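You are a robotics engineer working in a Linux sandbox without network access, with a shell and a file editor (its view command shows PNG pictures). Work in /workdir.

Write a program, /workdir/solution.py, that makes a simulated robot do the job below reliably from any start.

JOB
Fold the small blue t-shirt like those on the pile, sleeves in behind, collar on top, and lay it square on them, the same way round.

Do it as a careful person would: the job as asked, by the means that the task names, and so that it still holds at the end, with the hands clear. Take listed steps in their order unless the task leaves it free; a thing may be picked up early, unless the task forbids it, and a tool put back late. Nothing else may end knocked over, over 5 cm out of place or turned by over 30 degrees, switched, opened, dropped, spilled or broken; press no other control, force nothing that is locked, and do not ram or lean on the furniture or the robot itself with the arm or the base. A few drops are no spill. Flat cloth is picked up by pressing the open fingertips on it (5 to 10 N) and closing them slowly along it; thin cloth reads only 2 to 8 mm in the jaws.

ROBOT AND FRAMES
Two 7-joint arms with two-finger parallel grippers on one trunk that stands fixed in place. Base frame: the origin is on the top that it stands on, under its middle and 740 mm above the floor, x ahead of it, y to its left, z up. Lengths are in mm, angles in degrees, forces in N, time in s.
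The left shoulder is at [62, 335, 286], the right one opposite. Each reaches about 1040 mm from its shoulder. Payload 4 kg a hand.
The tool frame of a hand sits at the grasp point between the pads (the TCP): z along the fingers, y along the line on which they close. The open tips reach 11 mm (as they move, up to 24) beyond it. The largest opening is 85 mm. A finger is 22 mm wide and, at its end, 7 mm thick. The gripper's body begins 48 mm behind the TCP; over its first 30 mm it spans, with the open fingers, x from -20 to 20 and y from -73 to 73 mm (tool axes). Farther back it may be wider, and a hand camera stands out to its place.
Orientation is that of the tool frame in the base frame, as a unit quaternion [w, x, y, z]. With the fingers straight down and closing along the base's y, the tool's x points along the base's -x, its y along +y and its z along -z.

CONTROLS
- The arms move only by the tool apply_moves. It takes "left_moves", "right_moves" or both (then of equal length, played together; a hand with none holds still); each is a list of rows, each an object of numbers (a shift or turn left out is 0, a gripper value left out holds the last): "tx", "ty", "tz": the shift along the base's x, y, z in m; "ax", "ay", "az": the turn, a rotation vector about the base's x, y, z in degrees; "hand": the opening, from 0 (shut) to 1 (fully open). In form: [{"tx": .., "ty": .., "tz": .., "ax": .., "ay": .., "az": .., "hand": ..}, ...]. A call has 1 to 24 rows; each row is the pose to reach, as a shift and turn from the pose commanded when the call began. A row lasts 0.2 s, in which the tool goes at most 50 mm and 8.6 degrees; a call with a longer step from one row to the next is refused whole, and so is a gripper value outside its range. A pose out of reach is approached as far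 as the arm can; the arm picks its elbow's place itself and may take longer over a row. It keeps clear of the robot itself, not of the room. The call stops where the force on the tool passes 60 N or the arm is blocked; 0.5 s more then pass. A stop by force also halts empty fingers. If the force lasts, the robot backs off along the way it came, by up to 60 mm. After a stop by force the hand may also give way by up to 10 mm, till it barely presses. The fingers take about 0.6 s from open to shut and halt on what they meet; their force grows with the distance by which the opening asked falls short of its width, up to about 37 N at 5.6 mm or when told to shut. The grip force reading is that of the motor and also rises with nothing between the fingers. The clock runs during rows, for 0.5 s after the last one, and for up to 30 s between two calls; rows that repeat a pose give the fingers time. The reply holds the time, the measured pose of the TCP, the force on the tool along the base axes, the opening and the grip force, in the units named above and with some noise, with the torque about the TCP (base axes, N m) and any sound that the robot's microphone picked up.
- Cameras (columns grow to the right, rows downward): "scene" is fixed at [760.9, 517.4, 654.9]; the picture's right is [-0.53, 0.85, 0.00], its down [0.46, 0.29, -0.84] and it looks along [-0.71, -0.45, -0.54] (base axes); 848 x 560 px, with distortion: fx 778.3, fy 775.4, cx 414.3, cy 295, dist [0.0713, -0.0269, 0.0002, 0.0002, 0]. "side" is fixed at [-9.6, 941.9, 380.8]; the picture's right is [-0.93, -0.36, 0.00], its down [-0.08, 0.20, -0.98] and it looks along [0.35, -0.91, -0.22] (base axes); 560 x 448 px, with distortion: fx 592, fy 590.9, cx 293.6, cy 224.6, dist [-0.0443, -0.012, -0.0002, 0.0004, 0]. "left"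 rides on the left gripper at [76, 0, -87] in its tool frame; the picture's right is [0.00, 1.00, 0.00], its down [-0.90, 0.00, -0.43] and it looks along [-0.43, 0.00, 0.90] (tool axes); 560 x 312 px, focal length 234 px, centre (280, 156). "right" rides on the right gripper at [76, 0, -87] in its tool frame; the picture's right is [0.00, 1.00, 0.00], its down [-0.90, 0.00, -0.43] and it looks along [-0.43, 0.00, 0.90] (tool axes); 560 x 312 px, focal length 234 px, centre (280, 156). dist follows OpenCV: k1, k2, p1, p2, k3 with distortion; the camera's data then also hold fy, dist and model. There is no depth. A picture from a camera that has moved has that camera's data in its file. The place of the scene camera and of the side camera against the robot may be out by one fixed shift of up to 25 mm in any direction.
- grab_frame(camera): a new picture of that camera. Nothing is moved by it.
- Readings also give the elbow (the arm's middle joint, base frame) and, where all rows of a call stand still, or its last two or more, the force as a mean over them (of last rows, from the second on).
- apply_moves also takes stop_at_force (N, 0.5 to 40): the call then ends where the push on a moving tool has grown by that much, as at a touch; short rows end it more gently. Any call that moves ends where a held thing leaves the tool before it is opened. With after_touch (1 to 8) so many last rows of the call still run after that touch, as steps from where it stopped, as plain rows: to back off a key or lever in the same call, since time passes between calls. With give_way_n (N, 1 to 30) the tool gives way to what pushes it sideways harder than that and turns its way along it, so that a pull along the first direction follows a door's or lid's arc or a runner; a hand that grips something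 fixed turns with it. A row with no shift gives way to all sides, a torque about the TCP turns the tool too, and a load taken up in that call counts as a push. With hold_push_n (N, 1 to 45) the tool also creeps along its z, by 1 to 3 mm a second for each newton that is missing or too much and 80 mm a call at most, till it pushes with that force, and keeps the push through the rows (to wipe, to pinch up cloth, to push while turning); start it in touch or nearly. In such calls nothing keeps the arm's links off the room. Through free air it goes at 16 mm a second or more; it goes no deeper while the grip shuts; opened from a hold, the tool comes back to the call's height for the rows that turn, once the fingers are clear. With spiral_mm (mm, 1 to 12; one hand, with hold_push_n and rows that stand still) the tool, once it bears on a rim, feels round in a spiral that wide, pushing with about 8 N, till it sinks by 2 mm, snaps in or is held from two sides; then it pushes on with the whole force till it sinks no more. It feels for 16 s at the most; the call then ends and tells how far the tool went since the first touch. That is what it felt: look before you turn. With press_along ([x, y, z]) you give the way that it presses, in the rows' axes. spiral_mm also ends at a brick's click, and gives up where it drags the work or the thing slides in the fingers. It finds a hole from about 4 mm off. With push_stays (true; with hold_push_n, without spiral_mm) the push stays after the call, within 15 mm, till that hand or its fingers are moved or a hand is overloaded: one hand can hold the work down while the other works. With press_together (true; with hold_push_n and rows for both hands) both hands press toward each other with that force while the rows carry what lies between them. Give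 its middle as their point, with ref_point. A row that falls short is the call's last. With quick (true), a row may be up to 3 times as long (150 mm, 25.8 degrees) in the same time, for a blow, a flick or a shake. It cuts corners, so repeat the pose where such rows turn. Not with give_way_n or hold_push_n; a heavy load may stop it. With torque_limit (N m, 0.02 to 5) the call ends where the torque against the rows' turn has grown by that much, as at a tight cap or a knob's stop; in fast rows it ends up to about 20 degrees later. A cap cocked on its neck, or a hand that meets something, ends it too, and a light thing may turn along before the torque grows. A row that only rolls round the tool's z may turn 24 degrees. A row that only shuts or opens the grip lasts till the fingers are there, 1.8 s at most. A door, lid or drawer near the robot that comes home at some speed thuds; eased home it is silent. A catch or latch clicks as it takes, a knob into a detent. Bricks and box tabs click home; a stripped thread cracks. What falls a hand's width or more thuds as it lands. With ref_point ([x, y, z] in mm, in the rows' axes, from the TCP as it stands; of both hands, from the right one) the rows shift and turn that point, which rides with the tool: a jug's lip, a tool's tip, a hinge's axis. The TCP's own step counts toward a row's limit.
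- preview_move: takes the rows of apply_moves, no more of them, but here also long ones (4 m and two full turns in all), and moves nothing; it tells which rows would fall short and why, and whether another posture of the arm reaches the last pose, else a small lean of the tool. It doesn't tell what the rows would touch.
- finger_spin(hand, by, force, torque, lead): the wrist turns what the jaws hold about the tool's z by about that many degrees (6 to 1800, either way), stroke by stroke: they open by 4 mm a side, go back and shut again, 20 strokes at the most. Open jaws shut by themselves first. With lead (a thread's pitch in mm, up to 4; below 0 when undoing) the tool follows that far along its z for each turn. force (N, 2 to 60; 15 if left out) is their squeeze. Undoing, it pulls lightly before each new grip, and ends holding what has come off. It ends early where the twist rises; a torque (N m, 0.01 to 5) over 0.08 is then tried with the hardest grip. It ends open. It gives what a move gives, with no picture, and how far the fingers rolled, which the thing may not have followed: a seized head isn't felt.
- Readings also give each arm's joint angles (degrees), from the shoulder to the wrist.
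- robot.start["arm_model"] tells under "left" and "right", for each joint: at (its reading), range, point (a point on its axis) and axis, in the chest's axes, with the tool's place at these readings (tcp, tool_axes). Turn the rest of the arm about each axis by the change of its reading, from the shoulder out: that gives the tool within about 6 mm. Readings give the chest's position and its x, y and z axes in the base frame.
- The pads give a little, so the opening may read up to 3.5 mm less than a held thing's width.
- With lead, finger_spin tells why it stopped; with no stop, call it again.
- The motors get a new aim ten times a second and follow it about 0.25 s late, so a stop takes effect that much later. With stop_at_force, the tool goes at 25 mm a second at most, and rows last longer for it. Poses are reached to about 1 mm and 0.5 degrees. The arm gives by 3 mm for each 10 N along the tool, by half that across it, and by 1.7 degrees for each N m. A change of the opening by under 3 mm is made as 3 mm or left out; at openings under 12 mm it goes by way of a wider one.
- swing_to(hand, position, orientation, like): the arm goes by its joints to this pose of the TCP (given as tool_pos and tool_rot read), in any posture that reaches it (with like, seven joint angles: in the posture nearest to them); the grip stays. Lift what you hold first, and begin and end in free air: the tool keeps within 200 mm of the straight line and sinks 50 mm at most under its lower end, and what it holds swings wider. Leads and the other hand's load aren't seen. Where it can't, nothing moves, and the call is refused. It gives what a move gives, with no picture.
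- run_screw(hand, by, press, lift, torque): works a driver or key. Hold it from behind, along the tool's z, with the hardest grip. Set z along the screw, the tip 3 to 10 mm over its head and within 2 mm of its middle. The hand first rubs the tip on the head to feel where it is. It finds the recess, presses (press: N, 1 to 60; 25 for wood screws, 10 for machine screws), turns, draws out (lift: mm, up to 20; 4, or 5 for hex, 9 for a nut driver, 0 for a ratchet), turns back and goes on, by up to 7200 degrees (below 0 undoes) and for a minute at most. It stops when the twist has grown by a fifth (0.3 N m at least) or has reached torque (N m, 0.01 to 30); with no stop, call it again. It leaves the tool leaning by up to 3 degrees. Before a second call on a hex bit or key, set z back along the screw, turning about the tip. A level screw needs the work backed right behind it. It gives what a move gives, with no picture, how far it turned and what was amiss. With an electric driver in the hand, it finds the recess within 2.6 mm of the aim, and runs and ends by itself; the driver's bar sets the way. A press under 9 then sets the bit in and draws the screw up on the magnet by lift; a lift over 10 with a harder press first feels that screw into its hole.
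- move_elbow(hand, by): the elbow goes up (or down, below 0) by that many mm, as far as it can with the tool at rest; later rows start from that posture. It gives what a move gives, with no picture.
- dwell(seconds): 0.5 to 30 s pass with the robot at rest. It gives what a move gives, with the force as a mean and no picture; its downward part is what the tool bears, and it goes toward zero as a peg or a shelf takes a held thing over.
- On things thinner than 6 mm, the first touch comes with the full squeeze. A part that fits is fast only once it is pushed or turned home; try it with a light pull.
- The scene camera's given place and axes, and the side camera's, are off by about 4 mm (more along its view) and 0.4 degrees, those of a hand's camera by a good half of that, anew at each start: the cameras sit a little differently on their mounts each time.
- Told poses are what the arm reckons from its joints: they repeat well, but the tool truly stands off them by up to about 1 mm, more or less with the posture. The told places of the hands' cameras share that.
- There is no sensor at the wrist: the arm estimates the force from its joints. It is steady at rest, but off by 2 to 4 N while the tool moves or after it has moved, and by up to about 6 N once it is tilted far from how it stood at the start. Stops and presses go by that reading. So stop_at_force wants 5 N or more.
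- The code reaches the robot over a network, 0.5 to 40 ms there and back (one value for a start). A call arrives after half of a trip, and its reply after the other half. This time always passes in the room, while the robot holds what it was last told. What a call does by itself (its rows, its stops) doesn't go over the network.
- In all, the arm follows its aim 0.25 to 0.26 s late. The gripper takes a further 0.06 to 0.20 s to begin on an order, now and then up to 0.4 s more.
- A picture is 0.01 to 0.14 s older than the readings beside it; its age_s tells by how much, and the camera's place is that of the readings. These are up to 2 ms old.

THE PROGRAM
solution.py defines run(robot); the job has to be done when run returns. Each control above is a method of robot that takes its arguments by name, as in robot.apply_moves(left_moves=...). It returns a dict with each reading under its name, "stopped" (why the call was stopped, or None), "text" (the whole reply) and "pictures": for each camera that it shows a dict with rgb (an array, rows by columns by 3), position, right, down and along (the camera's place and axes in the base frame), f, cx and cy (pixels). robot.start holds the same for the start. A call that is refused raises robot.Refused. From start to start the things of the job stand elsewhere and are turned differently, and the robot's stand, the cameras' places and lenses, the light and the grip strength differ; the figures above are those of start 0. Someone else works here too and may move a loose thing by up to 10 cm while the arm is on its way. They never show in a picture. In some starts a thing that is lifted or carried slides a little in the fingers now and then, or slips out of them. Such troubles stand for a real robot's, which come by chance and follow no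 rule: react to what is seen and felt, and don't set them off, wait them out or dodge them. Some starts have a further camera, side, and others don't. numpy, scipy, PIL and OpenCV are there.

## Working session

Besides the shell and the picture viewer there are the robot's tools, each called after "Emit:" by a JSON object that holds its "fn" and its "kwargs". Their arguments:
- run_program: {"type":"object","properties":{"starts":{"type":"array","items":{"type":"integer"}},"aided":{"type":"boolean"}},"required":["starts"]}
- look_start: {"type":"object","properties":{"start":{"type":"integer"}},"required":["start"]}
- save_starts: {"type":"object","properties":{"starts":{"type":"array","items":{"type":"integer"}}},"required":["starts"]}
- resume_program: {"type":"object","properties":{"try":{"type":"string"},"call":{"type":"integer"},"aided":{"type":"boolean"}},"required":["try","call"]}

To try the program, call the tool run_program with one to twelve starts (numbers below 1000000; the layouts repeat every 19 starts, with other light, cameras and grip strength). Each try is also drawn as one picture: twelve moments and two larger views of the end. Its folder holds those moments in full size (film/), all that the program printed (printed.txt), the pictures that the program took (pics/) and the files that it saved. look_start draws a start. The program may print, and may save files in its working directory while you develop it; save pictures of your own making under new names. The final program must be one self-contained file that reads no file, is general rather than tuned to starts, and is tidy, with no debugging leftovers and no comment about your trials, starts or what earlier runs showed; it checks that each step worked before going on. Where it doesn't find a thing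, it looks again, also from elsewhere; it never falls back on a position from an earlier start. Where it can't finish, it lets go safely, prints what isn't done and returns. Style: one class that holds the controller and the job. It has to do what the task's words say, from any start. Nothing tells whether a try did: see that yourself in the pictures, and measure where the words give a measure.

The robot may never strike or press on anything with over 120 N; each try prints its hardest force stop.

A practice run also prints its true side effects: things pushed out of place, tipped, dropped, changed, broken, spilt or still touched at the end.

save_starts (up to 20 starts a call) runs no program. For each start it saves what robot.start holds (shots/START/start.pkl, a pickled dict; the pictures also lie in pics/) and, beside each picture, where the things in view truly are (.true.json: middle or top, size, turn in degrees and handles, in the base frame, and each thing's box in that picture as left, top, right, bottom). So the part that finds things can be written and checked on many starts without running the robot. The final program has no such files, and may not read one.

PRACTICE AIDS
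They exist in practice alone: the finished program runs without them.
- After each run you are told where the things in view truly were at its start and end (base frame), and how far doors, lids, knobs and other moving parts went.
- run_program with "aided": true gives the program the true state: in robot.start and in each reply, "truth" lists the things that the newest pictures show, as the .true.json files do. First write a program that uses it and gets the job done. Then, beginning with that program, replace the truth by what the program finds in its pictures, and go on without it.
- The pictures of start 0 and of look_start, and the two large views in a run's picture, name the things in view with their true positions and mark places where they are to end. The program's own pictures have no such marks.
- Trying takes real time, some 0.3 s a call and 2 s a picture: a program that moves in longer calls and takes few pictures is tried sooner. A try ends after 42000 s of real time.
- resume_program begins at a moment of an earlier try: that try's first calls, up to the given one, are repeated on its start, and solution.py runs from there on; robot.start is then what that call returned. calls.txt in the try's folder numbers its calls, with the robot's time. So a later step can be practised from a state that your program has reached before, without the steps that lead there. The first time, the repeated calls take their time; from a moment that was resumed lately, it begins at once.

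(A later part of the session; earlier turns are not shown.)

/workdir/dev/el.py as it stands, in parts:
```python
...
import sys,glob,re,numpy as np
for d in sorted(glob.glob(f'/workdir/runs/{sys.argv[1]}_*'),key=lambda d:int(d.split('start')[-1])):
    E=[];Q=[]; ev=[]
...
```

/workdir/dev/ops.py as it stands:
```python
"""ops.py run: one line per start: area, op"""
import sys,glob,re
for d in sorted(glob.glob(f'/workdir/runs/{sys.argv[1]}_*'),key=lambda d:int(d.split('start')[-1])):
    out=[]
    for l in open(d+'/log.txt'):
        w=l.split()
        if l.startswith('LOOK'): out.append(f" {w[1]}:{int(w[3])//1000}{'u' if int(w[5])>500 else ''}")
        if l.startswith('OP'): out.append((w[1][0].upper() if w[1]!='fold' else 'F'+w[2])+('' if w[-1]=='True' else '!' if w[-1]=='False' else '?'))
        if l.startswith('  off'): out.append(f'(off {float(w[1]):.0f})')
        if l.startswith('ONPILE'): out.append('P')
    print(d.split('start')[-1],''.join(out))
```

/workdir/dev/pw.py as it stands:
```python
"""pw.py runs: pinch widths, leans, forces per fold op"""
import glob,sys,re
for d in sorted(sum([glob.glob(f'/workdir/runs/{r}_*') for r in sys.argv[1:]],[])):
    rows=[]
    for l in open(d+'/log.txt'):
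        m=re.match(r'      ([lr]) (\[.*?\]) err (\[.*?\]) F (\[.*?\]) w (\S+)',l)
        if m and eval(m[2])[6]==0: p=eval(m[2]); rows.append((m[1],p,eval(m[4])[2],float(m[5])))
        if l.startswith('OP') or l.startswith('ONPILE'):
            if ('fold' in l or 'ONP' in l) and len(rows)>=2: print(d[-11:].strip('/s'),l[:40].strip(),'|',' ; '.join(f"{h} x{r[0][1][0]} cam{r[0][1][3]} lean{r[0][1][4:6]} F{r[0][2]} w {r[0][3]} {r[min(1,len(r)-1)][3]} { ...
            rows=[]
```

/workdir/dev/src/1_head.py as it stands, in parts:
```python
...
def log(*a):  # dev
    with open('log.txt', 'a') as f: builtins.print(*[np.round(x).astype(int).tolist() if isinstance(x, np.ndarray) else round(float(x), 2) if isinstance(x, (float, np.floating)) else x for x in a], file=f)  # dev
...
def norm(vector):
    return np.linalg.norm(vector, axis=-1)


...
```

Emit:
{"fn": "run_program", "kwargs": {"starts": [19,21,24,25,27,29,31,32,34,35,36,37], "aided": true}}

```text
start 19: the program ran to its end; ended at 422 s after 191 calls; force stops 0; side effects: none; picture: runs/030_start19/film.png
truly, at the start (base frame, mm): small blue t-shirt middle [222.0, 213.0, 26.0], its own corners (two of the hem, then the upper outer ends) [[205.0, 223.0, 1.0], [228.0, 160.0, 1.0], [244.0, 121.0, 5.0], [170.0, 297.0, 1.0]], the middle of its top edge [202.0, 100.0, 1.0], 24% lying open; folded old t-shirt middle [164.0, 520.0, 31.0], turned 91.0 degrees; folded old t-shirt middle [164.0, 528.0, 10.0], turned 89.0 degrees
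truly, at the end (base frame, mm): small blue t-shirt middle [192.0, 521.0, 58.0], its own corners (two of the hem, then the upper outer ends) [[235.0, 476.0, 67.0], [230.0, 579.0, 68.0], [113.0, 547.0, 56.0], [122.0, 511.0, 43.0]], the middle of its top edge [65.0, 505.0, 46.0], 28% lying open

start 21: the program ran to its end; ended at 398 s after 180 calls; force stops 0; side effects: none; picture: runs/030_start21/film.png
truly, at the start (base frame, mm): small blue t-shirt middle [-19.0, -183.0, 26.0], its own corners (two of the hem, then the upper outer ends) [[0.0, -183.0, 1.0], [-53.0, -142.0, 1.0], [-87.0, -117.0, 5.0], [70.0, -226.0, 1.0]], the middle of its top edge [-63.0, -77.0, 1.0], 24% lying open
truly, at the end (base frame, mm): small blue t-shirt middle [19.0, -527.0, 59.0], its own corners (two of the hem, then the upper outer ends) [[-35.0, -503.0, 72.0], [-7.0, -582.0, 78.0], [53.0, -580.0, 67.0], [93.0, -548.0, 43.0]], the middle of its top edge [155.0, -514.0, 43.0], 29% lying open

start 24: the program ran to its end; ended at 452 s after 202 calls; force stops 0; side effects: none; picture: runs/030_start24/film.png
truly, at the start (base frame, mm): small blue t-shirt middle [124.0, -164.0, 26.0], its own corners (two of the hem, then the upper outer ends) [[139.0, -176.0, 1.0], [122.0, -111.0, 1.0], [110.0, -70.0, 5.0], [168.0, -253.0, 1.0]], the middle of its top edge [154.0, -54.0, 1.0], 24% lying open; folded old t-shirt middle [136.0, -520.0, 31.0], turned -89.0 degrees; folded old t-shirt middle [135.0, -528.0, 10.0], turned -91.0 degrees
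truly, at the end (base frame, mm): small blue t-shirt middle [105.0, -529.0, 59.0], its own corners (two of the hem, then the upper outer ends) [[83.0, -499.0, 75.0], [58.0, -653.0, 42.0], [141.0, -559.0, 73.0], [177.0, -548.0, 46.0]], the middle of its top edge [231.0, -511.0, 43.0], 29% lying open
Not done: the shirt lies on the pile, but not neatly.

start 25: the program ran to its end; ended at 747 s after 375 calls; force stops 0; side effects: none; picture: runs/030_start25/film.png
truly, at the start (base frame, mm): small blue t-shirt middle [238.0, 183.0, 26.0], its own corners (two of the hem, then the upper outer ends) [[219.0, 182.0, 1.0], [273.0, 143.0, 1.0], [308.0, 119.0, 5.0], [147.0, 223.0, 1.0]], the middle of its top edge [285.0, 78.0, 1.0], 24% lying open; folded old t-shirt middle [164.0, 520.0, 31.0], turned 91.0 degrees; folded old t-shirt middle [164.0, 528.0, 10.0], turned 89.0 degrees
truly, at the end (base frame, mm): small blue t-shirt middle [193.0, 518.0, 60.0], its own corners (two of the hem, then the upper outer ends) [[233.0, 443.0, 73.0], [208.0, 587.0, 70.0], [105.0, 566.0, 58.0], [106.0, 531.0, 49.0]], the middle of its top edge [74.0, 515.0, 43.0], 27% lying open
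The fold did not come out neatly: beginning again.

start 27: the program ran to its end; ended at 668 s after 321 calls; force stops 0; side effects: none; picture: runs/030_start27/film.png
truly, at the start (base frame, mm): small blue t-shirt middle [259.0, 125.0, 26.0], its own corners (two of the hem, then the upper outer ends) [[241.0, 130.0, 1.0], [281.0, 76.0, 1.0], [306.0, 43.0, 5.0], [186.0, 191.0, 1.0]], the middle of its top edge [272.0, 11.0, 1.0], 24% lying open; folded old t-shirt middle [164.0, 520.0, 31.0], turned 91.0 degrees; folded old t-shirt middle [165.0, 528.0, 10.0], turned 89.0 degrees
truly, at the end (base frame, mm): small blue t-shirt middle [196.0, 523.0, 61.0], its own corners (two of the hem, then the upper outer ends) [[237.0, 489.0, 74.0], [237.0, 563.0, 65.0], [141.0, 531.0, 74.0], [142.0, 527.0, 43.0]], the middle of its top edge [56.0, 527.0, 43.0], 28% lying open

start 29: the program ran to its end; ended at 459 s after 216 calls; force stops 0; side effects: none; picture: runs/030_start29/film.png
truly, at the start (base frame, mm): small blue t-shirt middle [206.0, 120.0, 26.0], its own corners (two of the hem, then the upper outer ends) [[190.0, 130.0, 1.0], [211.0, 67.0, 1.0], [225.0, 27.0, 5.0], [157.0, 206.0, 1.0]], the middle of its top edge [183.0, 8.0, 1.0], 23% lying open; folded old t-shirt middle [164.0, 520.0, 31.0], turned 91.0 degrees; folded old t-shirt middle [165.0, 528.0, 10.0], turned 89.0 degrees
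truly, at the end (base frame, mm): small blue t-shirt middle [196.0, 513.0, 59.0], its own corners (two of the hem, then the upper outer ends) [[225.0, 447.0, 65.0], [229.0, 616.0, 54.0], [129.0, 521.0, 43.0], [103.0, 501.0, 43.0]], the middle of its top edge [64.0, 512.0, 43.0], 30% lying open
Not done: the shirt lies on the pile, but not neatly.

start 31: the program ran to its end; ended at 659 s after 313 calls; force stops 0; side effects: none; picture: runs/030_start31/film.png
truly, at the start (base frame, mm): small blue t-shirt middle [249.0, 219.0, 26.0], its own corners (two of the hem, then the upper outer ends) [[231.0, 225.0, 1.0], [267.0, 169.0, 1.0], [291.0, 134.0, 5.0], [180.0, 289.0, 1.0]], the middle of its top edge [254.0, 104.0, 1.0], 24% lying open; folded old t-shirt middle [164.0, 520.0, 31.0], turned 91.0 degrees; folded old t-shirt middle [165.0, 528.0, 10.0], turned 89.0 degrees
truly, at the end (base frame, mm): small blue t-shirt middle [193.0, 519.0, 61.0], its own corners (two of the hem, then the upper outer ends) [[247.0, 461.0, 69.0], [223.0, 586.0, 80.0], [121.0, 540.0, 59.0], [113.0, 512.0, 53.0]], the middle of its top edge [73.0, 531.0, 43.0], 27% lying open

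start 32: the program ran to its end; ended at 367 s after 179 calls; force stops 0; side effects: none; picture: runs/030_start32/film.png
truly, at the start (base frame, mm): small blue t-shirt middle [167.0, 165.0, 26.0], its own corners (two of the hem, then the upper outer ends) [[148.0, 168.0, 1.0], [193.0, 119.0, 1.0], [222.0, 88.0, 5.0], [87.0, 224.0, 1.0]], the middle of its top edge [190.0, 53.0, 1.0], 24% lying open; folded old t-shirt middle [164.0, 520.0, 31.0], turned 91.0 degrees; folded old t-shirt middle [165.0, 528.0, 10.0], turned 89.0 degrees
truly, at the end (base frame, mm): small blue t-shirt middle [196.0, 519.0, 59.0], its own corners (two of the hem, then the upper outer ends) [[235.0, 465.0, 74.0], [219.0, 559.0, 68.0], [175.0, 579.0, 64.0], [121.0, 514.0, 50.0]], the middle of its top edge [64.0, 523.0, 43.0], 27% lying open

start 34: the program ran to its end; ended at 667 s after 298 calls; force stops 0; side effects: none; picture: runs/030_start34/film.png
truly, at the start (base frame, mm): small blue t-shirt middle [139.0, 140.0, 26.0], its own corners (two of the hem, then the upper outer ends) [[121.0, 146.0, 1.0], [157.0, 90.0, 1.0], [180.0, 54.0, 5.0], [71.0, 211.0, 1.0]], the middle of its top edge [143.0, 25.0, 1.0], 24% lying open; folded old t-shirt middle [164.0, 520.0, 31.0], turned 91.0 degrees; folded old t-shirt middle [164.0, 528.0, 10.0], turned 89.0 degrees
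truly, at the end (base frame, mm): small blue t-shirt middle [182.0, 525.0, 58.0], its own corners (two of the hem, then the upper outer ends) [[96.0, 463.0, 51.0], [239.0, 571.0, 77.0], [93.0, 583.0, 60.0], [101.0, 514.0, 43.0]], the middle of its top edge [57.0, 523.0, 43.0], 30% lying open
The fold did not come out neatly: beginning again.
Not done: the shirt lies on the pile, but not neatly.

start 35: the program ran to its end; ended at 338 s after 166 calls; force stops 0; side effects: none; picture: runs/030_start35/film.png
truly, at the start (base frame, mm): small blue t-shirt middle [300.0, 199.0, 26.0], its own corners (two of the hem, then the upper outer ends) [[283.0, 206.0, 1.0], [313.0, 147.0, 1.0], [332.0, 109.0, 5.0], [239.0, 276.0, 1.0]], the middle of its top edge [293.0, 84.0, 1.0], 24% lying open; folded old t-shirt middle [214.0, 520.0, 31.0], turned 91.0 degrees; folded old t-shirt middle [215.0, 528.0, 10.0], turned 89.0 degrees
truly, at the end (base frame, mm): small blue t-shirt middle [240.0, 522.0, 59.0], its own corners (two of the hem, then the upper outer ends) [[273.0, 462.0, 76.0], [261.0, 607.0, 68.0], [174.0, 533.0, 54.0], [161.0, 531.0, 53.0]], the middle of its top edge [113.0, 526.0, 43.0], 28% lying open
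Not done: the shirt lies on the pile, but not neatly.

start 36: the program ran to its end; ended at 745 s after 339 calls; force stops 0; side effects: none; picture: runs/030_start36/film.png
truly, at the start (base frame, mm): small blue t-shirt middle [254.0, 179.0, 26.0], its own corners (two of the hem, then the upper outer ends) [[236.0, 185.0, 1.0], [273.0, 129.0, 1.0], [296.0, 94.0, 5.0], [184.0, 249.0, 1.0]], the middle of its top edge [260.0, 64.0, 1.0], 24% lying open; folded old t-shirt middle [164.0, 520.0, 31.0], turned 91.0 degrees; folded old t-shirt middle [164.0, 528.0, 10.0], turned 89.0 degrees
truly, at the end (base frame, mm): small blue t-shirt middle [194.0, 516.0, 65.0], its own corners (two of the hem, then the upper outer ends) [[230.0, 477.0, 74.0], [226.0, 537.0, 75.0], [118.0, 503.0, 47.0], [132.0, 540.0, 61.0]], the middle of its top edge [90.0, 490.0, 43.0], 24% lying open
Not done: the shirt lies on the pile, but not neatly.

start 37: the program ran to its end; ended at 483 s after 222 calls; force stops 0; side effects: none; picture: runs/030_start37/film.png
truly, at the start (base frame, mm): small blue t-shirt middle [255.0, 110.0, 26.0], its own corners (two of the hem, then the upper outer ends) [[240.0, 122.0, 1.0], [252.0, 56.0, 1.0], [260.0, 15.0, 5.0], [218.0, 201.0, 1.0]], the middle of its top edge [215.0, 2.0, 1.0], 24% lying open; folded old t-shirt middle [164.0, 520.0, 31.0], turned 91.0 degrees; folded old t-shirt middle [164.0, 528.0, 10.0], turned 89.0 degrees
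truly, at the end (base frame, mm): small blue t-shirt middle [189.0, 520.0, 63.0], its own corners (two of the hem, then the upper outer ends) [[232.0, 491.0, 76.0], [233.0, 561.0, 66.0], [134.0, 509.0, 55.0], [122.0, 516.0, 52.0]], the middle of its top edge [43.0, 510.0, 51.0], 27% lying open
```

```bash
cd /workdir/dev; python3 ops.py 030; cd ..; for f in runs/030*/log.txt; do echo $f; grep -E "^(ONPILE|  off|BACK|Trace)" $f | sed 's/, /,/g' | cut -c1-260; grep ^PILE $f | tail -1; done; cat dev/row.py; ls runs/030_start19 runs/030_start19/film
```

```text
19  1:35T 2:55E 3:87H 4:95E 5:107H 6:109uE 7:122uS 8:127uF0 9:102uF1 10:68uF2 11:50uF3 12:40uP(off 4)
21  1:35T 2:64E 3:117uE 4:115uS 5:117uS 6:139uF0 7:104uF1 8:71uF2 9:51uF3 10:41uP(off 3)
24  1:36T 2:52T 3:56E! 4:37T 5:52E 6:115uS 7:135uH 8:139uF0 9:105uF1 10:69uF2 11:54uF3 12:41uP(off 6)
25  1:35T 2:53T 3:59E 4:65T 5:57uT 6:70uE 7:102uE 8:119uS 9:129uE 10:134uF0 11:105uF1 12:72uF2 13:56u 14:56uT 15:78uE 16:114S 17:115uE 18:129uS 19:136uH 20:128uS 21:138uF0 22:104uF1 23:70uF2 24:52uF3 25:38uP(off 4)
27  1:34T 2:56T 3:57E 4:69T 5:65E 6:83E 7:63T 8:58T 9:69E 10:90H 11:81E 12:119H 13:124uH 14:131uF0 15:98uF1 16:70uF2 17:52uF3! 18:49uF3 19:40uP(off 5)
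29  1:35T 2:60E 3:106uE 4:108uE 5:104uE 6:100H 7:116S 8:131uF0 9:100uF1 10:71uF2 11:54uF3! 12:52uF3 13:43uP(off 4)
31  1:36T 2:51T 3:64E 4:62T 5:82E 6:113H 7:118uE 8:114uH 9:124uS! 10:125uH 11:125uS! 12:125uH 13:126uS 14:128uH 15:130uS 16:135uF0 17:102uF1 18:72uF2 19:52uF3 20:39uP(off 3)
32  1:35T 2:56E 3:95H 4:104uE 5:109uH 6:127uS 7:130uF0 8:101uF1 9:71uF2 10:50uF3 11:39uP(off 6)
34  1:36T 2:59E 3:120H 4:119uS 5:136uF0 6:102uF1 7:74uF2 8:57u 9:58uT! 10:58uE 11:85uE 12:123uH 13:134uF0 14:100uF1 15:69uF2 16:50uF3! 17:49uF3 18:43uP(off 2)
35  1:35T 2:46T 3:63E 4:110H 5:119uS 6:132uF0 7:99uF1 8:71uF2 9:51uF3 10:39uP(off 6)
36  1:35T 2:55E 3:104uT 4:76E 5:100H 6:81E 7:104uE 8:110uH 9:109uH 10:107uH 11:108uT 12:56E 13:80uE 14:106uE 15:112uE 16:105uS 17:127uH 18:136uF0 19:103uF1 20:68uF2 21:51uF3 22:33uP(off 6)
37  1:35T 2:58E 3:101uS 4:109uE 5:117uH 6:126uS 7:125uH 8:128uS 9:132uF0 10:101uF1 11:69uF2 12:51uF3! 13:48uF3 14:40uP(off 9)
runs/030_start19/log.txt
ONPILE [-4,1] -1.66 size [13,-8] [-7,-2,0,0,0,0,-2,-2,-4,-6,-6,-9,-6,-6,-7,-3,-2,0,2,5,6,9,8,4,1,2,-3,-8,-2,-4,-6,-10,-10,-1,-3,-4,2,3,5,5,3,1,0,-1,-3,-3,-1,-1,-8]
  off 4.45 beyond [6,-5,8,-2] True
PILE [171, 520] 181.64 32.23 190.81 230.15
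runs/030_start21/log.txt
ONPILE [2,2] 0.27 size [11,5] [-3,4,5,4,2,0,-1,-1,-2,-3,0,-7,-9,-8,-7,-6,-5,-4,-1,2,3,4,5,6,3,-2,-1,3,-1,-1,-1,-2,-1,5,2,1,7,5,2,-1,-4,-6,-8,-11,-3,-3,-3,-1,-7]
  off 2.58 beyond [6,3,5,2] True
BACK [50,-529] [37,-524]
PILE [141, -520] 3.18 36.31 191.49 231.64
runs/030_start24/log.txt
ONPILE [6,-1] 3.38 size [30,-3] [-2,-2,-3,-4,-4,-4,-4,-3,-2,0,-2,-15,-15,-2,13,24,17,6,-4,-2,-3,1,6,5,-7,-10,-8,-1,-6,-7,-6,-7,-6,4,3,0,1,4,3,1,-1,-3,-5,-4,-1,-1,-2,-2,-4]
  off 6.01 beyond [36,-5,1,3] False
PILE [136, -521] 1.43 33.19 190.36 230.89
runs/030_start25/log.txt
ONPILE [-3,-3] -2.76 size [17,-11] [-17,-7,-4,-2,-3,-3,-3,-4,-6,-8,-11,-16,-8,-3,-3,-7,-3,-1,2,5,7,7,4,0,-7,-9,-6,-3,-12,-15,-13,-11,-10,-4,-8,-9,1,10,9,5,1,-4,-7,-8,3,5,-1,-10,-21]
  off 4.23 beyond [5,-11,11,-1] True
PILE [167, 519] 181.4 36.99 190.12 229.05
runs/030_start27/log.txt
ONPILE [4,3] -3.72 size [4,-10] [-2,-2,-3,-3,-2,-3,-5,-4,-5,-7,-8,-11,-6,-1,-2,-3,-2,-2,-1,1,2,3,3,2,-5,-10,-9,-7,-6,-6,-2,-2,-2,-2,-8,-10,-6,0,2,1,0,-2,-3,-4,0,-1,0,0,-2]
  off 5.22 beyond [11,-1,0,-7] True
PILE [166, 520] -178.74 29.84 192.04 231.45
runs/030_start29/log.txt
ONPILE [-3,-4] -1.49 size [31,-5] [-5,-4,-4,-4,-4,-2,-1,0,0,-2,-5,-7,-10,-1,7,4,2,3,5,7,11,12,13,8,1,-6,-7,-6,-3,-5,-3,-3,-2,-1,-5,-5,3,11,13,13,11,7,2,0,3,14,7,-2,-2]
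  off 4.45 beyond [11,-8,23,5] False
PILE [170, 518] 181.13 32.2 192.5 231.68
runs/030_start31/log.txt
ONPILE [-2,-2] 1.62 size [9,-8] [-8,-6,-5,-6,-3,-4,-3,-2,-3,-3,-5,-9,-7,-4,-1,-4,-3,-2,1,4,3,2,1,2,-2,-5,-8,-20,-19,-14,-7,-3,0,-8,-6,-3,5,6,5,4,1,0,-3,-4,-5,-2,-5,-6,-8]
  off 2.88 beyond [1,-8,9,-2] True
PILE [161, 516] 181.91 34.43 190.8 231.25
runs/030_start32/log.txt
ONPILE [-5,2] -0.88 size [0,-6] [-13,-3,-2,-2,-2,-2,-2,-2,-4,-4,-4,-6,-7,-5,-6,-8,-7,-6,-6,-2,0,0,-1,-5,-4,-5,-3,-2,-12,-12,-9,-7,-4,1,-4,-2,-4,1,0,-1,-2,-5,-6,-8,-10,-12,-4,0,-11]
  off 5.59 beyond [-5,0,7,-5] True
PILE [169, 520] 181.18 32.43 192.14 233.04
runs/030_start34/log.txt
ONPILE [1,2] -0.89 size [23,4] [-13,-6,-5,-2,1,3,5,5,4,2,2,-1,-1,-3,-3,-3,-2,0,2,3,4,5,5,5,2,4,2,-1,-4,-2,-2,-1,-1,1,-1,-3,10,18,16,14,10,7,4,1,-2,-5,-4,-11,-15]
  off 2.2 beyond [7,2,16,3] False
PILE [168, 516] 181.71 36.72 191.3 230.7
runs/030_start35/log.txt
ONPILE [3,5] -1.92 size [23,-11] [-9,-8,-9,-9,-10,-12,-10,-5,-4,0,-3,-10,-6,7,11,0,-2,0,2,4,5,9,11,2,-7,-9,-7,-7,-9,-10,-10,-10,-9,-6,-10,-8,5,11,10,5,2,0,-3,-5,-1,2,6,-1,-5]
  off 5.55 beyond [17,-3,6,-4] False
PILE [217, 519] 181.25 35.36 190.35 229.48
runs/030_start36/log.txt
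ONPILE [-6,0] 0.59 size [-12,-22] [-13,-12,-12,-11,-8,-8,-7,-7,-8,-7,-9,-12,-9,-9,-11,-9,-9,-10,-8,-7,-6,-6,-5,-11,-21,-18,-15,-15,-7,-10,-21,-24,-16,-16,-12,-16,-11,-5,-6,-10,-9,-11,-12,-13,-13,-11,-10,-7,-12]
  off 5.77 beyond [-13,-15,1,-7] False
PILE [167, 518] -178.46 44.42 191.87 229.47
runs/030_start37/log.txt
ONPILE [-1,9] 1.41 size [-5,5] [1,1,0,-2,-1,0,1,1,0,1,3,-4,-11,-8,-6,-7,-6,-4,-3,-2,-2,-1,-3,-8,-10,-6,-5,5,6,7,7,3,2,0,-3,-7,-5,-3,-2,-4,-5,-6,-6,-8,-8,-9,-7,-6,-2]
  off 8.87 beyond [-4,10,-1,-5] True
PILE [166, 519] -178.86 35.99 191.13 231.16
"""row.py run [extra files]: all looks of a run, cropped round the blue cloth"""
import sys,glob,cv2,numpy as np
d=glob.glob(f'/workdir/runs/{sys.argv[1]}*')[0]; out=[]
for f in sorted(glob.glob(d+'/look*.jpg')):
    im=cv2.imread(f); b=(im[...,0].astype(int)-im[...,2]>45); ys,xs=np.nonzero(b)
    if not len(ys): continue
    y,x=int(np.median(ys)),int(np.median(xs)); im=cv2.copyMakeBorder(im,200,200,200,200,0)
    out.append(im[y+200-115:y+200+115,x+200-170:x+200+170])
out=out[-int(sys.argv[2]):]
out+=[cv2.resize(cv2.imread(f'{d}/{f}.png')[:,50:510],(340,230)) for f in sys.argv[3:]]
c=min(5,len(out)); out+=[out[0]*0]*(-len(out)%c)
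cv2.imwrite('/workdir/pics/m.png',np.vstack([np.hstack(out[i:i+c]) for i in range(0,len(out),c)]))
runs/030_start19:
calls.txt
film
film.png
log.txt
look01.jpg
look02.jpg
look03.jpg
look04.jpg
look05.jpg
look06.jpg
look07.jpg
look08.jpg
look09.jpg
look10.jpg
look11.jpg
look12.jpg
pics
printed.txt
solution.py

runs/030_start19/film:
00_0s.png
01_27s.png
02_49s.png
03_86s.png
04_104s.png
05_132s.png
06_163s.png
07_201s.png
08_242s.png
09_305s.png
10_367s.png
11_422s.png
```

View /workdir/runs/030_start19/film.png

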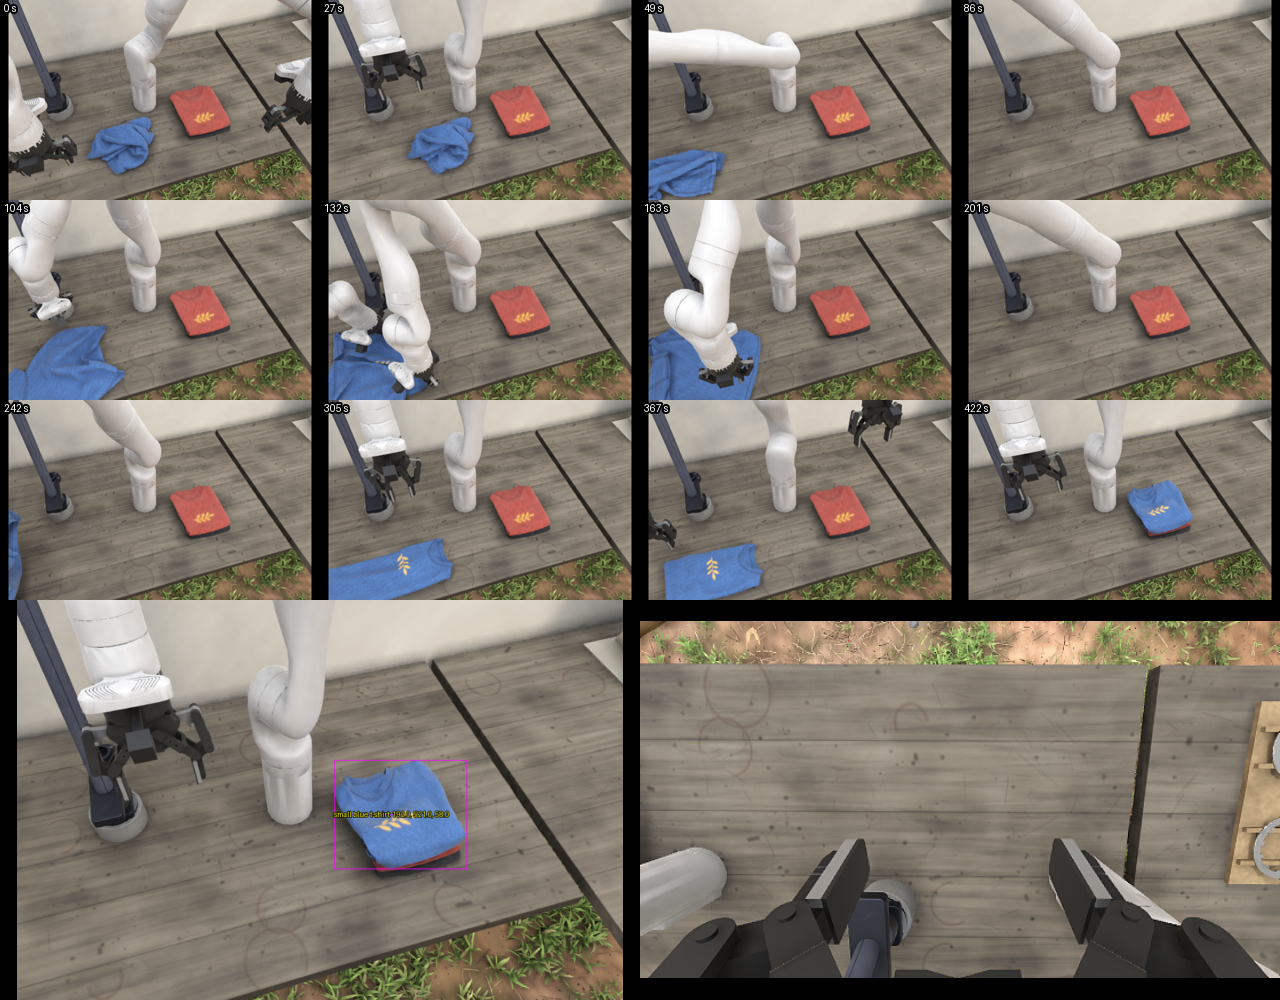

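```bash
cd /workdir/dev
cp -r src src_030; cat > ends.py <<'E'
"""ends.py run: per start: packet before the last fold, on the pile from above, scene view at the end"""
import sys,glob,cv2,numpy as np
def crop(f,h,w,s=1):
    im=cv2.imread(f); b=(im[...,0].astype(int)-im[...,2]>60); ys,xs=np.nonzero(b)
    if not len(ys): return np.zeros((int(2*h*s),int(2*w*s),3),np.uint8)
    y,x=int(np.median(ys)),int(np.median(xs)); im=cv2.copyMakeBorder(im,200,200,200,200,0)
    return cv2.resize(im[y+200-h:y+200+h,x+200-w:x+200+w],(int(2*w*s),int(2*h*s)),interpolation=cv2.INTER_CUBIC)
out=[]
for d in sorted(glob.glob(f'/workdir/runs/{sys.argv[1]}_*'),key=lambda d:int(d.split('start')[-1])):
    L=sorted(glob.glob(d+'/look*.jpg')); im=np.hstack([crop(L[-2],100,135,1.25),crop(L[-1],100,90,1.25),crop(sorted(glob.glob(d+'/film/*'))[-1],100,100,1.25)])
    cv2.putText(im,d.split('start')[-1],(5,20),0,.7,(0,0,255),2); out.append(im)
out+=[out[0]*0]*(len(out)%2)
cv2.imwrite('/workdir/pics/m.png',np.vstack([np.hstack(out[i:i+2]) for i in range(0,len(out),2)]))
E
python3 ends.py 030; cd ..; for f in runs/030*/log.txt; do grep "truth" $f | tail -1 | cut -c1-350; done | head -3
```

```text
   truth ["{'name': 'small blue t-shirt', 'centre': [192.0, 521.0, 58.0], 'corners': [[74.0, 609.0, 56.0], [76.0, 419.0, 41.0], [273.0, 434.0, 71.0], [268.0, 604.0, 76.0]], 'top_z': 86.0, 'own_corners': [[235.0, 476.0, 67.0], [230.0, 579.0, 68.0], [113.0, 547.0, 56.0], [122.0, 511.0, 43.0]], 'lies_open': 0.28, 'neck': [65.0, 505.0, 46.0]}"]
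   truth ["{'name': 'small blue t-shirt', 'centre': [108.0, -519.0, 59.0], 'corners': [[239.0, -608.0, 48.0], [225.0, -410.0, 50.0], [23.0, -435.0, 57.0], [41.0, -603.0, 78.0]], 'top_z': 93.0, 'own_corners': [[56.0, -494.0, 72.0], [81.0, -574.0, 77.0], [142.0, -572.0, 67.0], [181.0, -541.0, 43.0]], 'lies_open': 0.29, 'neck': [244.0, -508.0"]
   truth ["{'name': 'small blue t-shirt', 'centre': [105.0, -529.0, 59.0], 'corners': [[217.0, -620.0, 42.0], [227.0, -432.0, 49.0], [27.0, -441.0, 53.0], [55.0, -652.0, 31.0]], 'top_z': 88.0, 'own_corners': [[83.0, -499.0, 75.0], [58.0, -653.0, 42.0], [141.0, -559.0, 73.0], [177.0, -548.0, 46.0]], 'lies_open': 0.29, 'neck': [231.0, -511.0"]
```

View /workdir/pics/m.png

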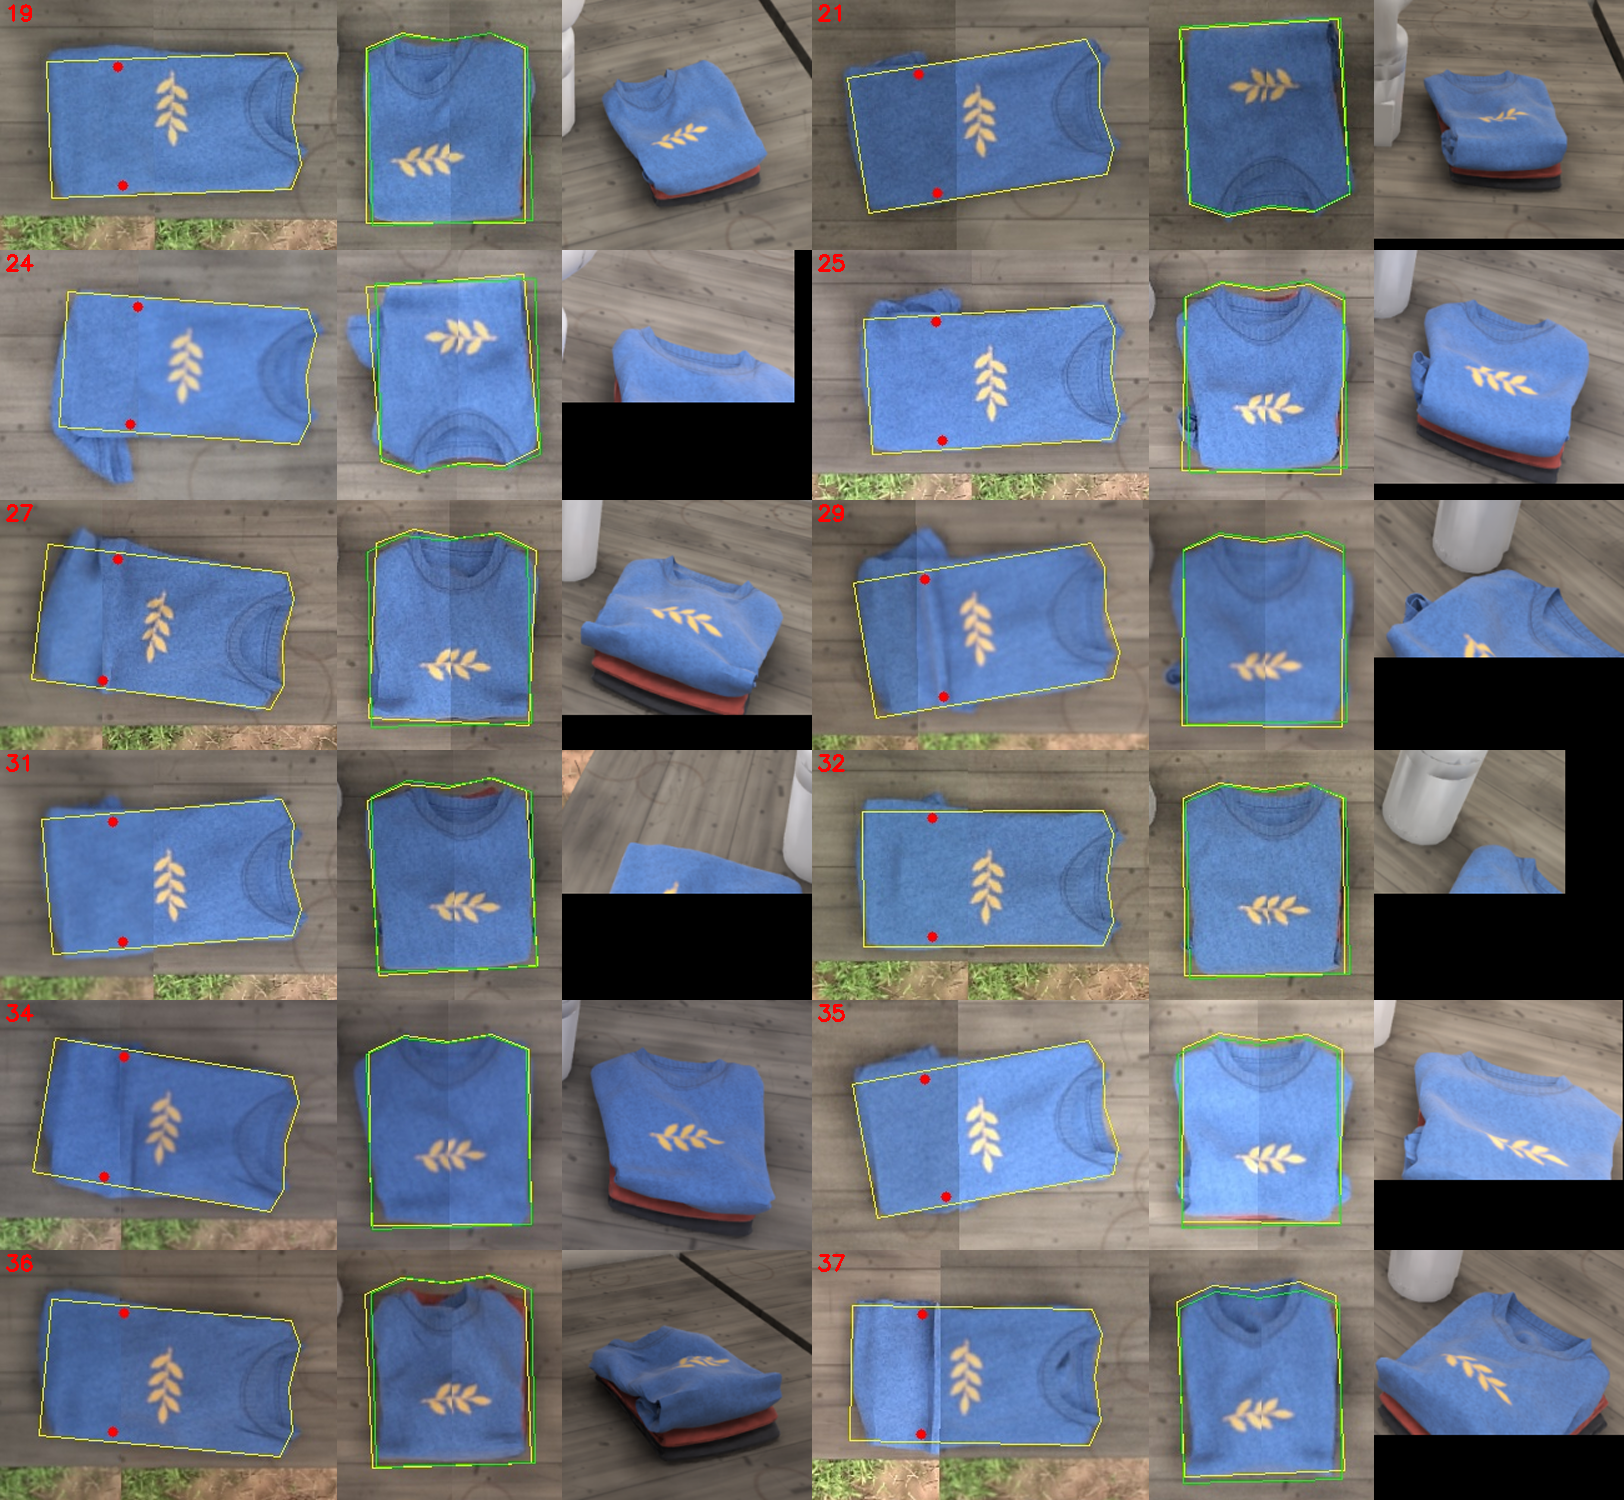

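```bash
cd /workdir/dev; cat > th.py <<'E'
"""th.py run: true top_z at the last looks, and the true corners on the pile"""
import sys,glob,re,numpy as np
for d in sorted(glob.glob(f'/workdir/runs/{sys.argv[1]}_*'),key=lambda d:int(d.split('start')[-1])):
    T=[l for l in open(d+'/log.txt') if 'truth' in l and 'top_z' in l]
    if not T: continue
    z=[int(float(re.search(r"'top_z': ([\d.]+)",l)[1])) for l in T[-6:]]
    m=[int(eval(re.search(r"'centre': (\[.*?\])",l)[1])[2]) for l in T[-6:]]
    c=np.array(eval(re.search(r"'corners': (\[\[.*?\]\])",T[-1])[1]))
    print(d.split('start')[-1],'top',z,'mean',m,'sides',np.linalg.norm((c-np.roll(c,-1,0))[:,:2],axis=1).round())
E
python3 th.py 030; python3 pw.py 030 | tail -30; for s in 35 21 19 24; do grep -n "LOOK" ../runs/030_start$s/log.txt | tail -5; done; sed -n 105,150p ../runs/030_start35/calls.txt | cut -c1-60 | paste - - - 
```

```text
19 top [47, 33, 26, 29, 35, 86] mean [4, 6, 6, 9, 12, 58] sides [190. 198. 170. 194.]
21 top [34, 27, 22, 32, 32, 93] mean [7, 5, 6, 9, 12, 59] sides [198. 204. 169. 198.]
24 top [25, 32, 25, 33, 33, 88] mean [5, 5, 6, 10, 12, 59] sides [188. 200. 213. 165.]
25 top [21, 25, 23, 28, 39, 95] mean [2, 4, 6, 8, 12, 60] sides [189. 184. 158. 187.]
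27 top [22, 31, 41, 42, 42, 94] mean [-1, 8, 12, 13, 13, 61] sides [190. 184. 190. 179.]
29 top [31, 24, 34, 32, 33, 89] mean [6, 8, 10, 12, 12, 59] sides [189. 199. 173. 193.]
31 top [45, 44, 27, 28, 32, 93] mean [6, 5, 6, 9, 11, 61] sides [196. 194. 167. 190.]
32 top [23, 22, 23, 29, 30, 88] mean [-4, 4, 6, 8, 11, 59] sides [175. 206. 165. 200.]
34 top [31, 23, 32, 37, 33, 88] mean [2, 7, 9, 12, 11, 58] sides [207. 193. 168. 205.]
35 top [35, 24, 24, 28, 32, 90] mean [6, 5, 6, 8, 11, 59] sides [201. 184. 201. 164.]
36 top [32, 22, 29, 40, 41, 103] mean [6, 5, 9, 12, 13, 65] sides [159. 175. 173. 198.]
37 top [21, 26, 32, 41, 39, 99] mean [5, 7, 11, 13, 13, 63] sides [162. 204. 172. 207.]
030_start29 OP fold 3 True | l x351 cam9 lean[-12, -2] F10 w 7.2 6.8 6.4 ; r x217 cam13 lean[9, 2] F15 w 8.0 7.6 6.8
030_start31 OP fold 0 True | l x280 cam-88 lean[0, 3] F7 w 3.2 3.2 3.2 ; r x305 cam-88 lean[0, 0] F8 w 3.9 3.7 3.7
030_start31 OP fold 1 True | l x237 cam-85 lean[-1, 9] F7 w 3.2 3.2 3.2 ; r x262 cam91 lean[0, -9] F8 w 5.3 5.3 4.8
030_start31 OP fold 2 True | l x211 cam-176 lean[0, 0] F7 w 5.3 4.4 4.4 ; r x356 cam4 lean[-3, 0] F10 w 4.8 4.4 4.4
030_start31 OP fold 3 True | l x350 cam5 lean[-12, -1] F10 w 6.0 5.5 5.3 ; r x218 cam-3 lean[9, -1] F16 w 8.1 7.1 4.4
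030_start32 OP fold 0 True | l x317 cam-90 lean[0, 0] F6 w 4.4 4.4 4.4 ; r x328 cam-90 lean[0, 0] F4 w 4.1 4.1 4.1
030_start32 OP fold 1 True | l x262 cam-85 lean[-1, 6] F6 w 3.2 2.7 2.7 ; r x262 cam87 lean[0, -9] F7 w 4.4 4.4 4.4
030_start32 OP fold 2 True | l x221 cam-178 lean[0, 0] F9 w 5.6 5.6 5.6 ; r x367 cam2 lean[-3, 0] F5 w 4.4 4.4 4.4
030_start32 OP fold 3 True | l x371 cam-8 lean[-12, 2] F7 w 8.0 8.0 7.1 ; r x237 cam-8 lean[9, -1] F15 w 10.9 9.5 6.5
030_start34 OP fold 0 True | l x275 cam-88 lean[0, 3] F8 w 3.7 3.7 3.7 ; r x302 cam-88 lean[0, 0] F6 w 4.0 3.7 3.7
030_start34 OP fold 1 True | l x245 cam-87 lean[-1, 9] F9 w 4.3 3.7 3.7 ; r x260 cam93 lean[1, -9] F8 w 3.7 3.7 3.1
030_start34 OP fold 2 True | l x348 cam2 lean[0, 0] F8 w 5.6 3.1 3.1 ; r x199 cam182 lean[0, 0] F6 w 4.7 4.0 4.0
030_start34 OP fold 0 True | l x300 cam-96 lean[0, 3] F8 w 3.7 3.7 3.7 ; r x271 cam84 lean[0, -3] F5 w 4.0 4.0 4.3
030_start34 OP fold 1 True | l x274 cam-91 lean[0, 9] F8 w 4.3 4.3 4.3 ; r x228 cam85 lean[-1, -9] F6 w 3.7 3.7 3.7
030_start34 OP fold 2 True | l x208 cam-188 lean[3, 0] F9 w 4.7 4.7 4.7 ; r x338 cam-8 lean[-6, 1] F9 w 8.4 6.8 7.1
030_start34 OP fold 3 False | l x346 cam-3 lean[-15, 1] F8 w 7.8 6.5 6.5 ; r x213 cam1 lean[6, 0] F11 w 4.7 3.1 3.1
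030_start34 OP fold 3 True | l x349 cam-9 lean[-12, 2] F12 w 9.9 8.4 7.8 ; r x214 cam-5 lean[9, -1] F14 w 7.1 5.9 4.3
030_start35 OP fold 0 True | l x264 cam-83 lean[-1, 6] F4 w 2.3 2.3 2.3 ; r x325 cam-83 lean[0, 0] F7 w 2.3 2.3 2.3
030_start35 OP fold 1 True | l x207 cam-81 lean[-2, 12] F6 w 4.0 3.3 3.3 ; r x260 cam91 lean[0, -9] F8 w 3.6 3.6 3.6
030_start35 OP fold 2 True | l x199 cam-173 lean[0, 0] F8 w 5.0 4.3 4.3 ; r x341 cam7 lean[-3, 0] F6 w 2.0 2.0 2.0
030_start35 OP fold 3 True | l x333 cam15 lean[-15, -4] F9 w 7.9 7.6 6.9 ; r x196 cam19 lean[3, 1] F15 w 7.9 6.9 5.0
030_start36 OP fold 0 True | l x298 cam-96 lean[0, 3] F11 w 3.6 3.2 3.6 ; r x267 cam84 lean[0, -3] F10 w 2.8 2.4 2.4
030_start36 OP fold 1 True | l x273 cam-95 lean[1, 12] F8 w 4.0 4.0 4.0 ; r x226 cam85 lean[-1, -6] F6 w 2.4 2.4 2.4
030_start36 OP fold 2 True | l x213 cam-186 lean[3, 0] F5 w 4.4 4.4 4.4 ; r x343 cam-6 lean[-6, 1] F5 w 3.6 3.6 3.6
030_start36 OP fold 3 True | l x355 cam-5 lean[-12, 1] F8 w 6.4 6.4 6.4 ; r x221 cam-1 lean[9, 0] F8 w 6.4 6.0 4.4
030_start37 OP fold 0 True | l x319 cam-93 lean[0, 0] F12 w 2.8 2.8 2.8 ; r x306 cam-93 lean[0, 0] F7 w 2.8 2.8 2.8
030_start37 OP fold 1 True | l x275 cam-92 lean[0, 6] F10 w 3.1 3.1 3.1 ; r x248 cam88 lean[0, -9] F11 w 2.5 2.5 2.5
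030_start37 OP fold 2 True | l x225 cam-181 lean[3, 0] F6 w 3.7 3.7 3.7 ; r x362 cam-1 lean[-3, 0] F6 w 3.1 3.1 3.1
030_start37 OP fold 3 False | l x365 cam-2 lean[-12, 0] F6 w 5.6 4.7 4.7 ; r x230 cam2 lean[9, 0] F9 w 3.7 3.7 3.7
030_start37 OP fold 3 True | l x373 cam-9 lean[-12, 2] F10 w 6.5 6.5 5.9 ; r x233 cam3 lean[9, 0] F10 w 4.3 4.3 4.0
240:LOOK 6 area 132712 motif 1184 clock 180.3
269:LOOK 7 area 99240 motif 1248 clock 199.7
307:LOOK 8 area 71304 motif 1256 clock 226.1
351:LOOK 9 area 51276 motif 1284 clock 256.7
414:LOOK 10 area 39960 motif 1144 clock 321.3
213:LOOK 6 area 139512 motif 1484 clock 183.4
248:LOOK 7 area 104864 motif 1544 clock 210.1
292:LOOK 8 area 71728 motif 1500 clock 243.3
336:LOOK 9 area 51524 motif 1464 clock 274.1
416:LOOK 10 area 41800 motif 1456 clock 364.2
301:LOOK 8 area 127372 motif 1340 clock 256.0
327:LOOK 9 area 102884 motif 1292 clock 272.2
365:LOOK 10 area 68860 motif 1392 clock 306.4
409:LOOK 11 area 50952 motif 1420 clock 338.2
472:LOOK 12 area 40848 motif 1344 clock 405.5
354:LOOK 8 area 139284 motif 1168 clock 280.6
386:LOOK 9 area 105028 motif 1212 clock 306.5
415:LOOK 10 area 69836 motif 1248 clock 329.2
444:LOOK 11 area 54264 motif 1328 clock 353.6
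517:LOOK 12 area 41444 motif 1336 clock 436.1
105 203.6 s grab_frame	106 203.6 s grab_frame	107 205.8 s apply_moves
108 206.5 s apply_moves	109 210.3 s apply_moves	110 212.5 s apply_moves
111 218.8 s swing_to	112 221.4 s apply_moves	113 223.5 s move_elbow
114 225.3 s swing_to	115 226.1 s apply_moves	116 226.2 s grab_frame
117 226.2 s grab_frame	118 231.1 s apply_moves	119 234.5 s swing_to
120 235.2 s apply_moves	121 235.2 s preview_move	122 235.3 s grab_frame
123 235.3 s grab_frame	124 237.5 s apply_moves	125 238.2 s apply_moves
126 241.4 s apply_moves	127 243.1 s apply_moves	128 246.3 s apply_moves
129 247.7 s move_elbow	130 248.7 s move_elbow	131 256.0 s swing_to
132 256.7 s apply_moves	133 256.7 s grab_frame	134 256.8 s grab_frame
135 264.6 s swing_to	136 270.0 s swing_to	137 270.7 s apply_moves
138 270.8 s grab_frame	139 272.5 s apply_moves	140 272.5 s grab_frame
141 285.8 s swing_to	142 288.0 s apply_moves	143 290.5 s apply_moves
144 292.6 s apply_moves	145 296.3 s swing_to	146 297.0 s apply_moves
147 297.0 s preview_move	148 297.1 s grab_frame	149 297.1 s grab_frame
150 299.4 s apply_moves		
```

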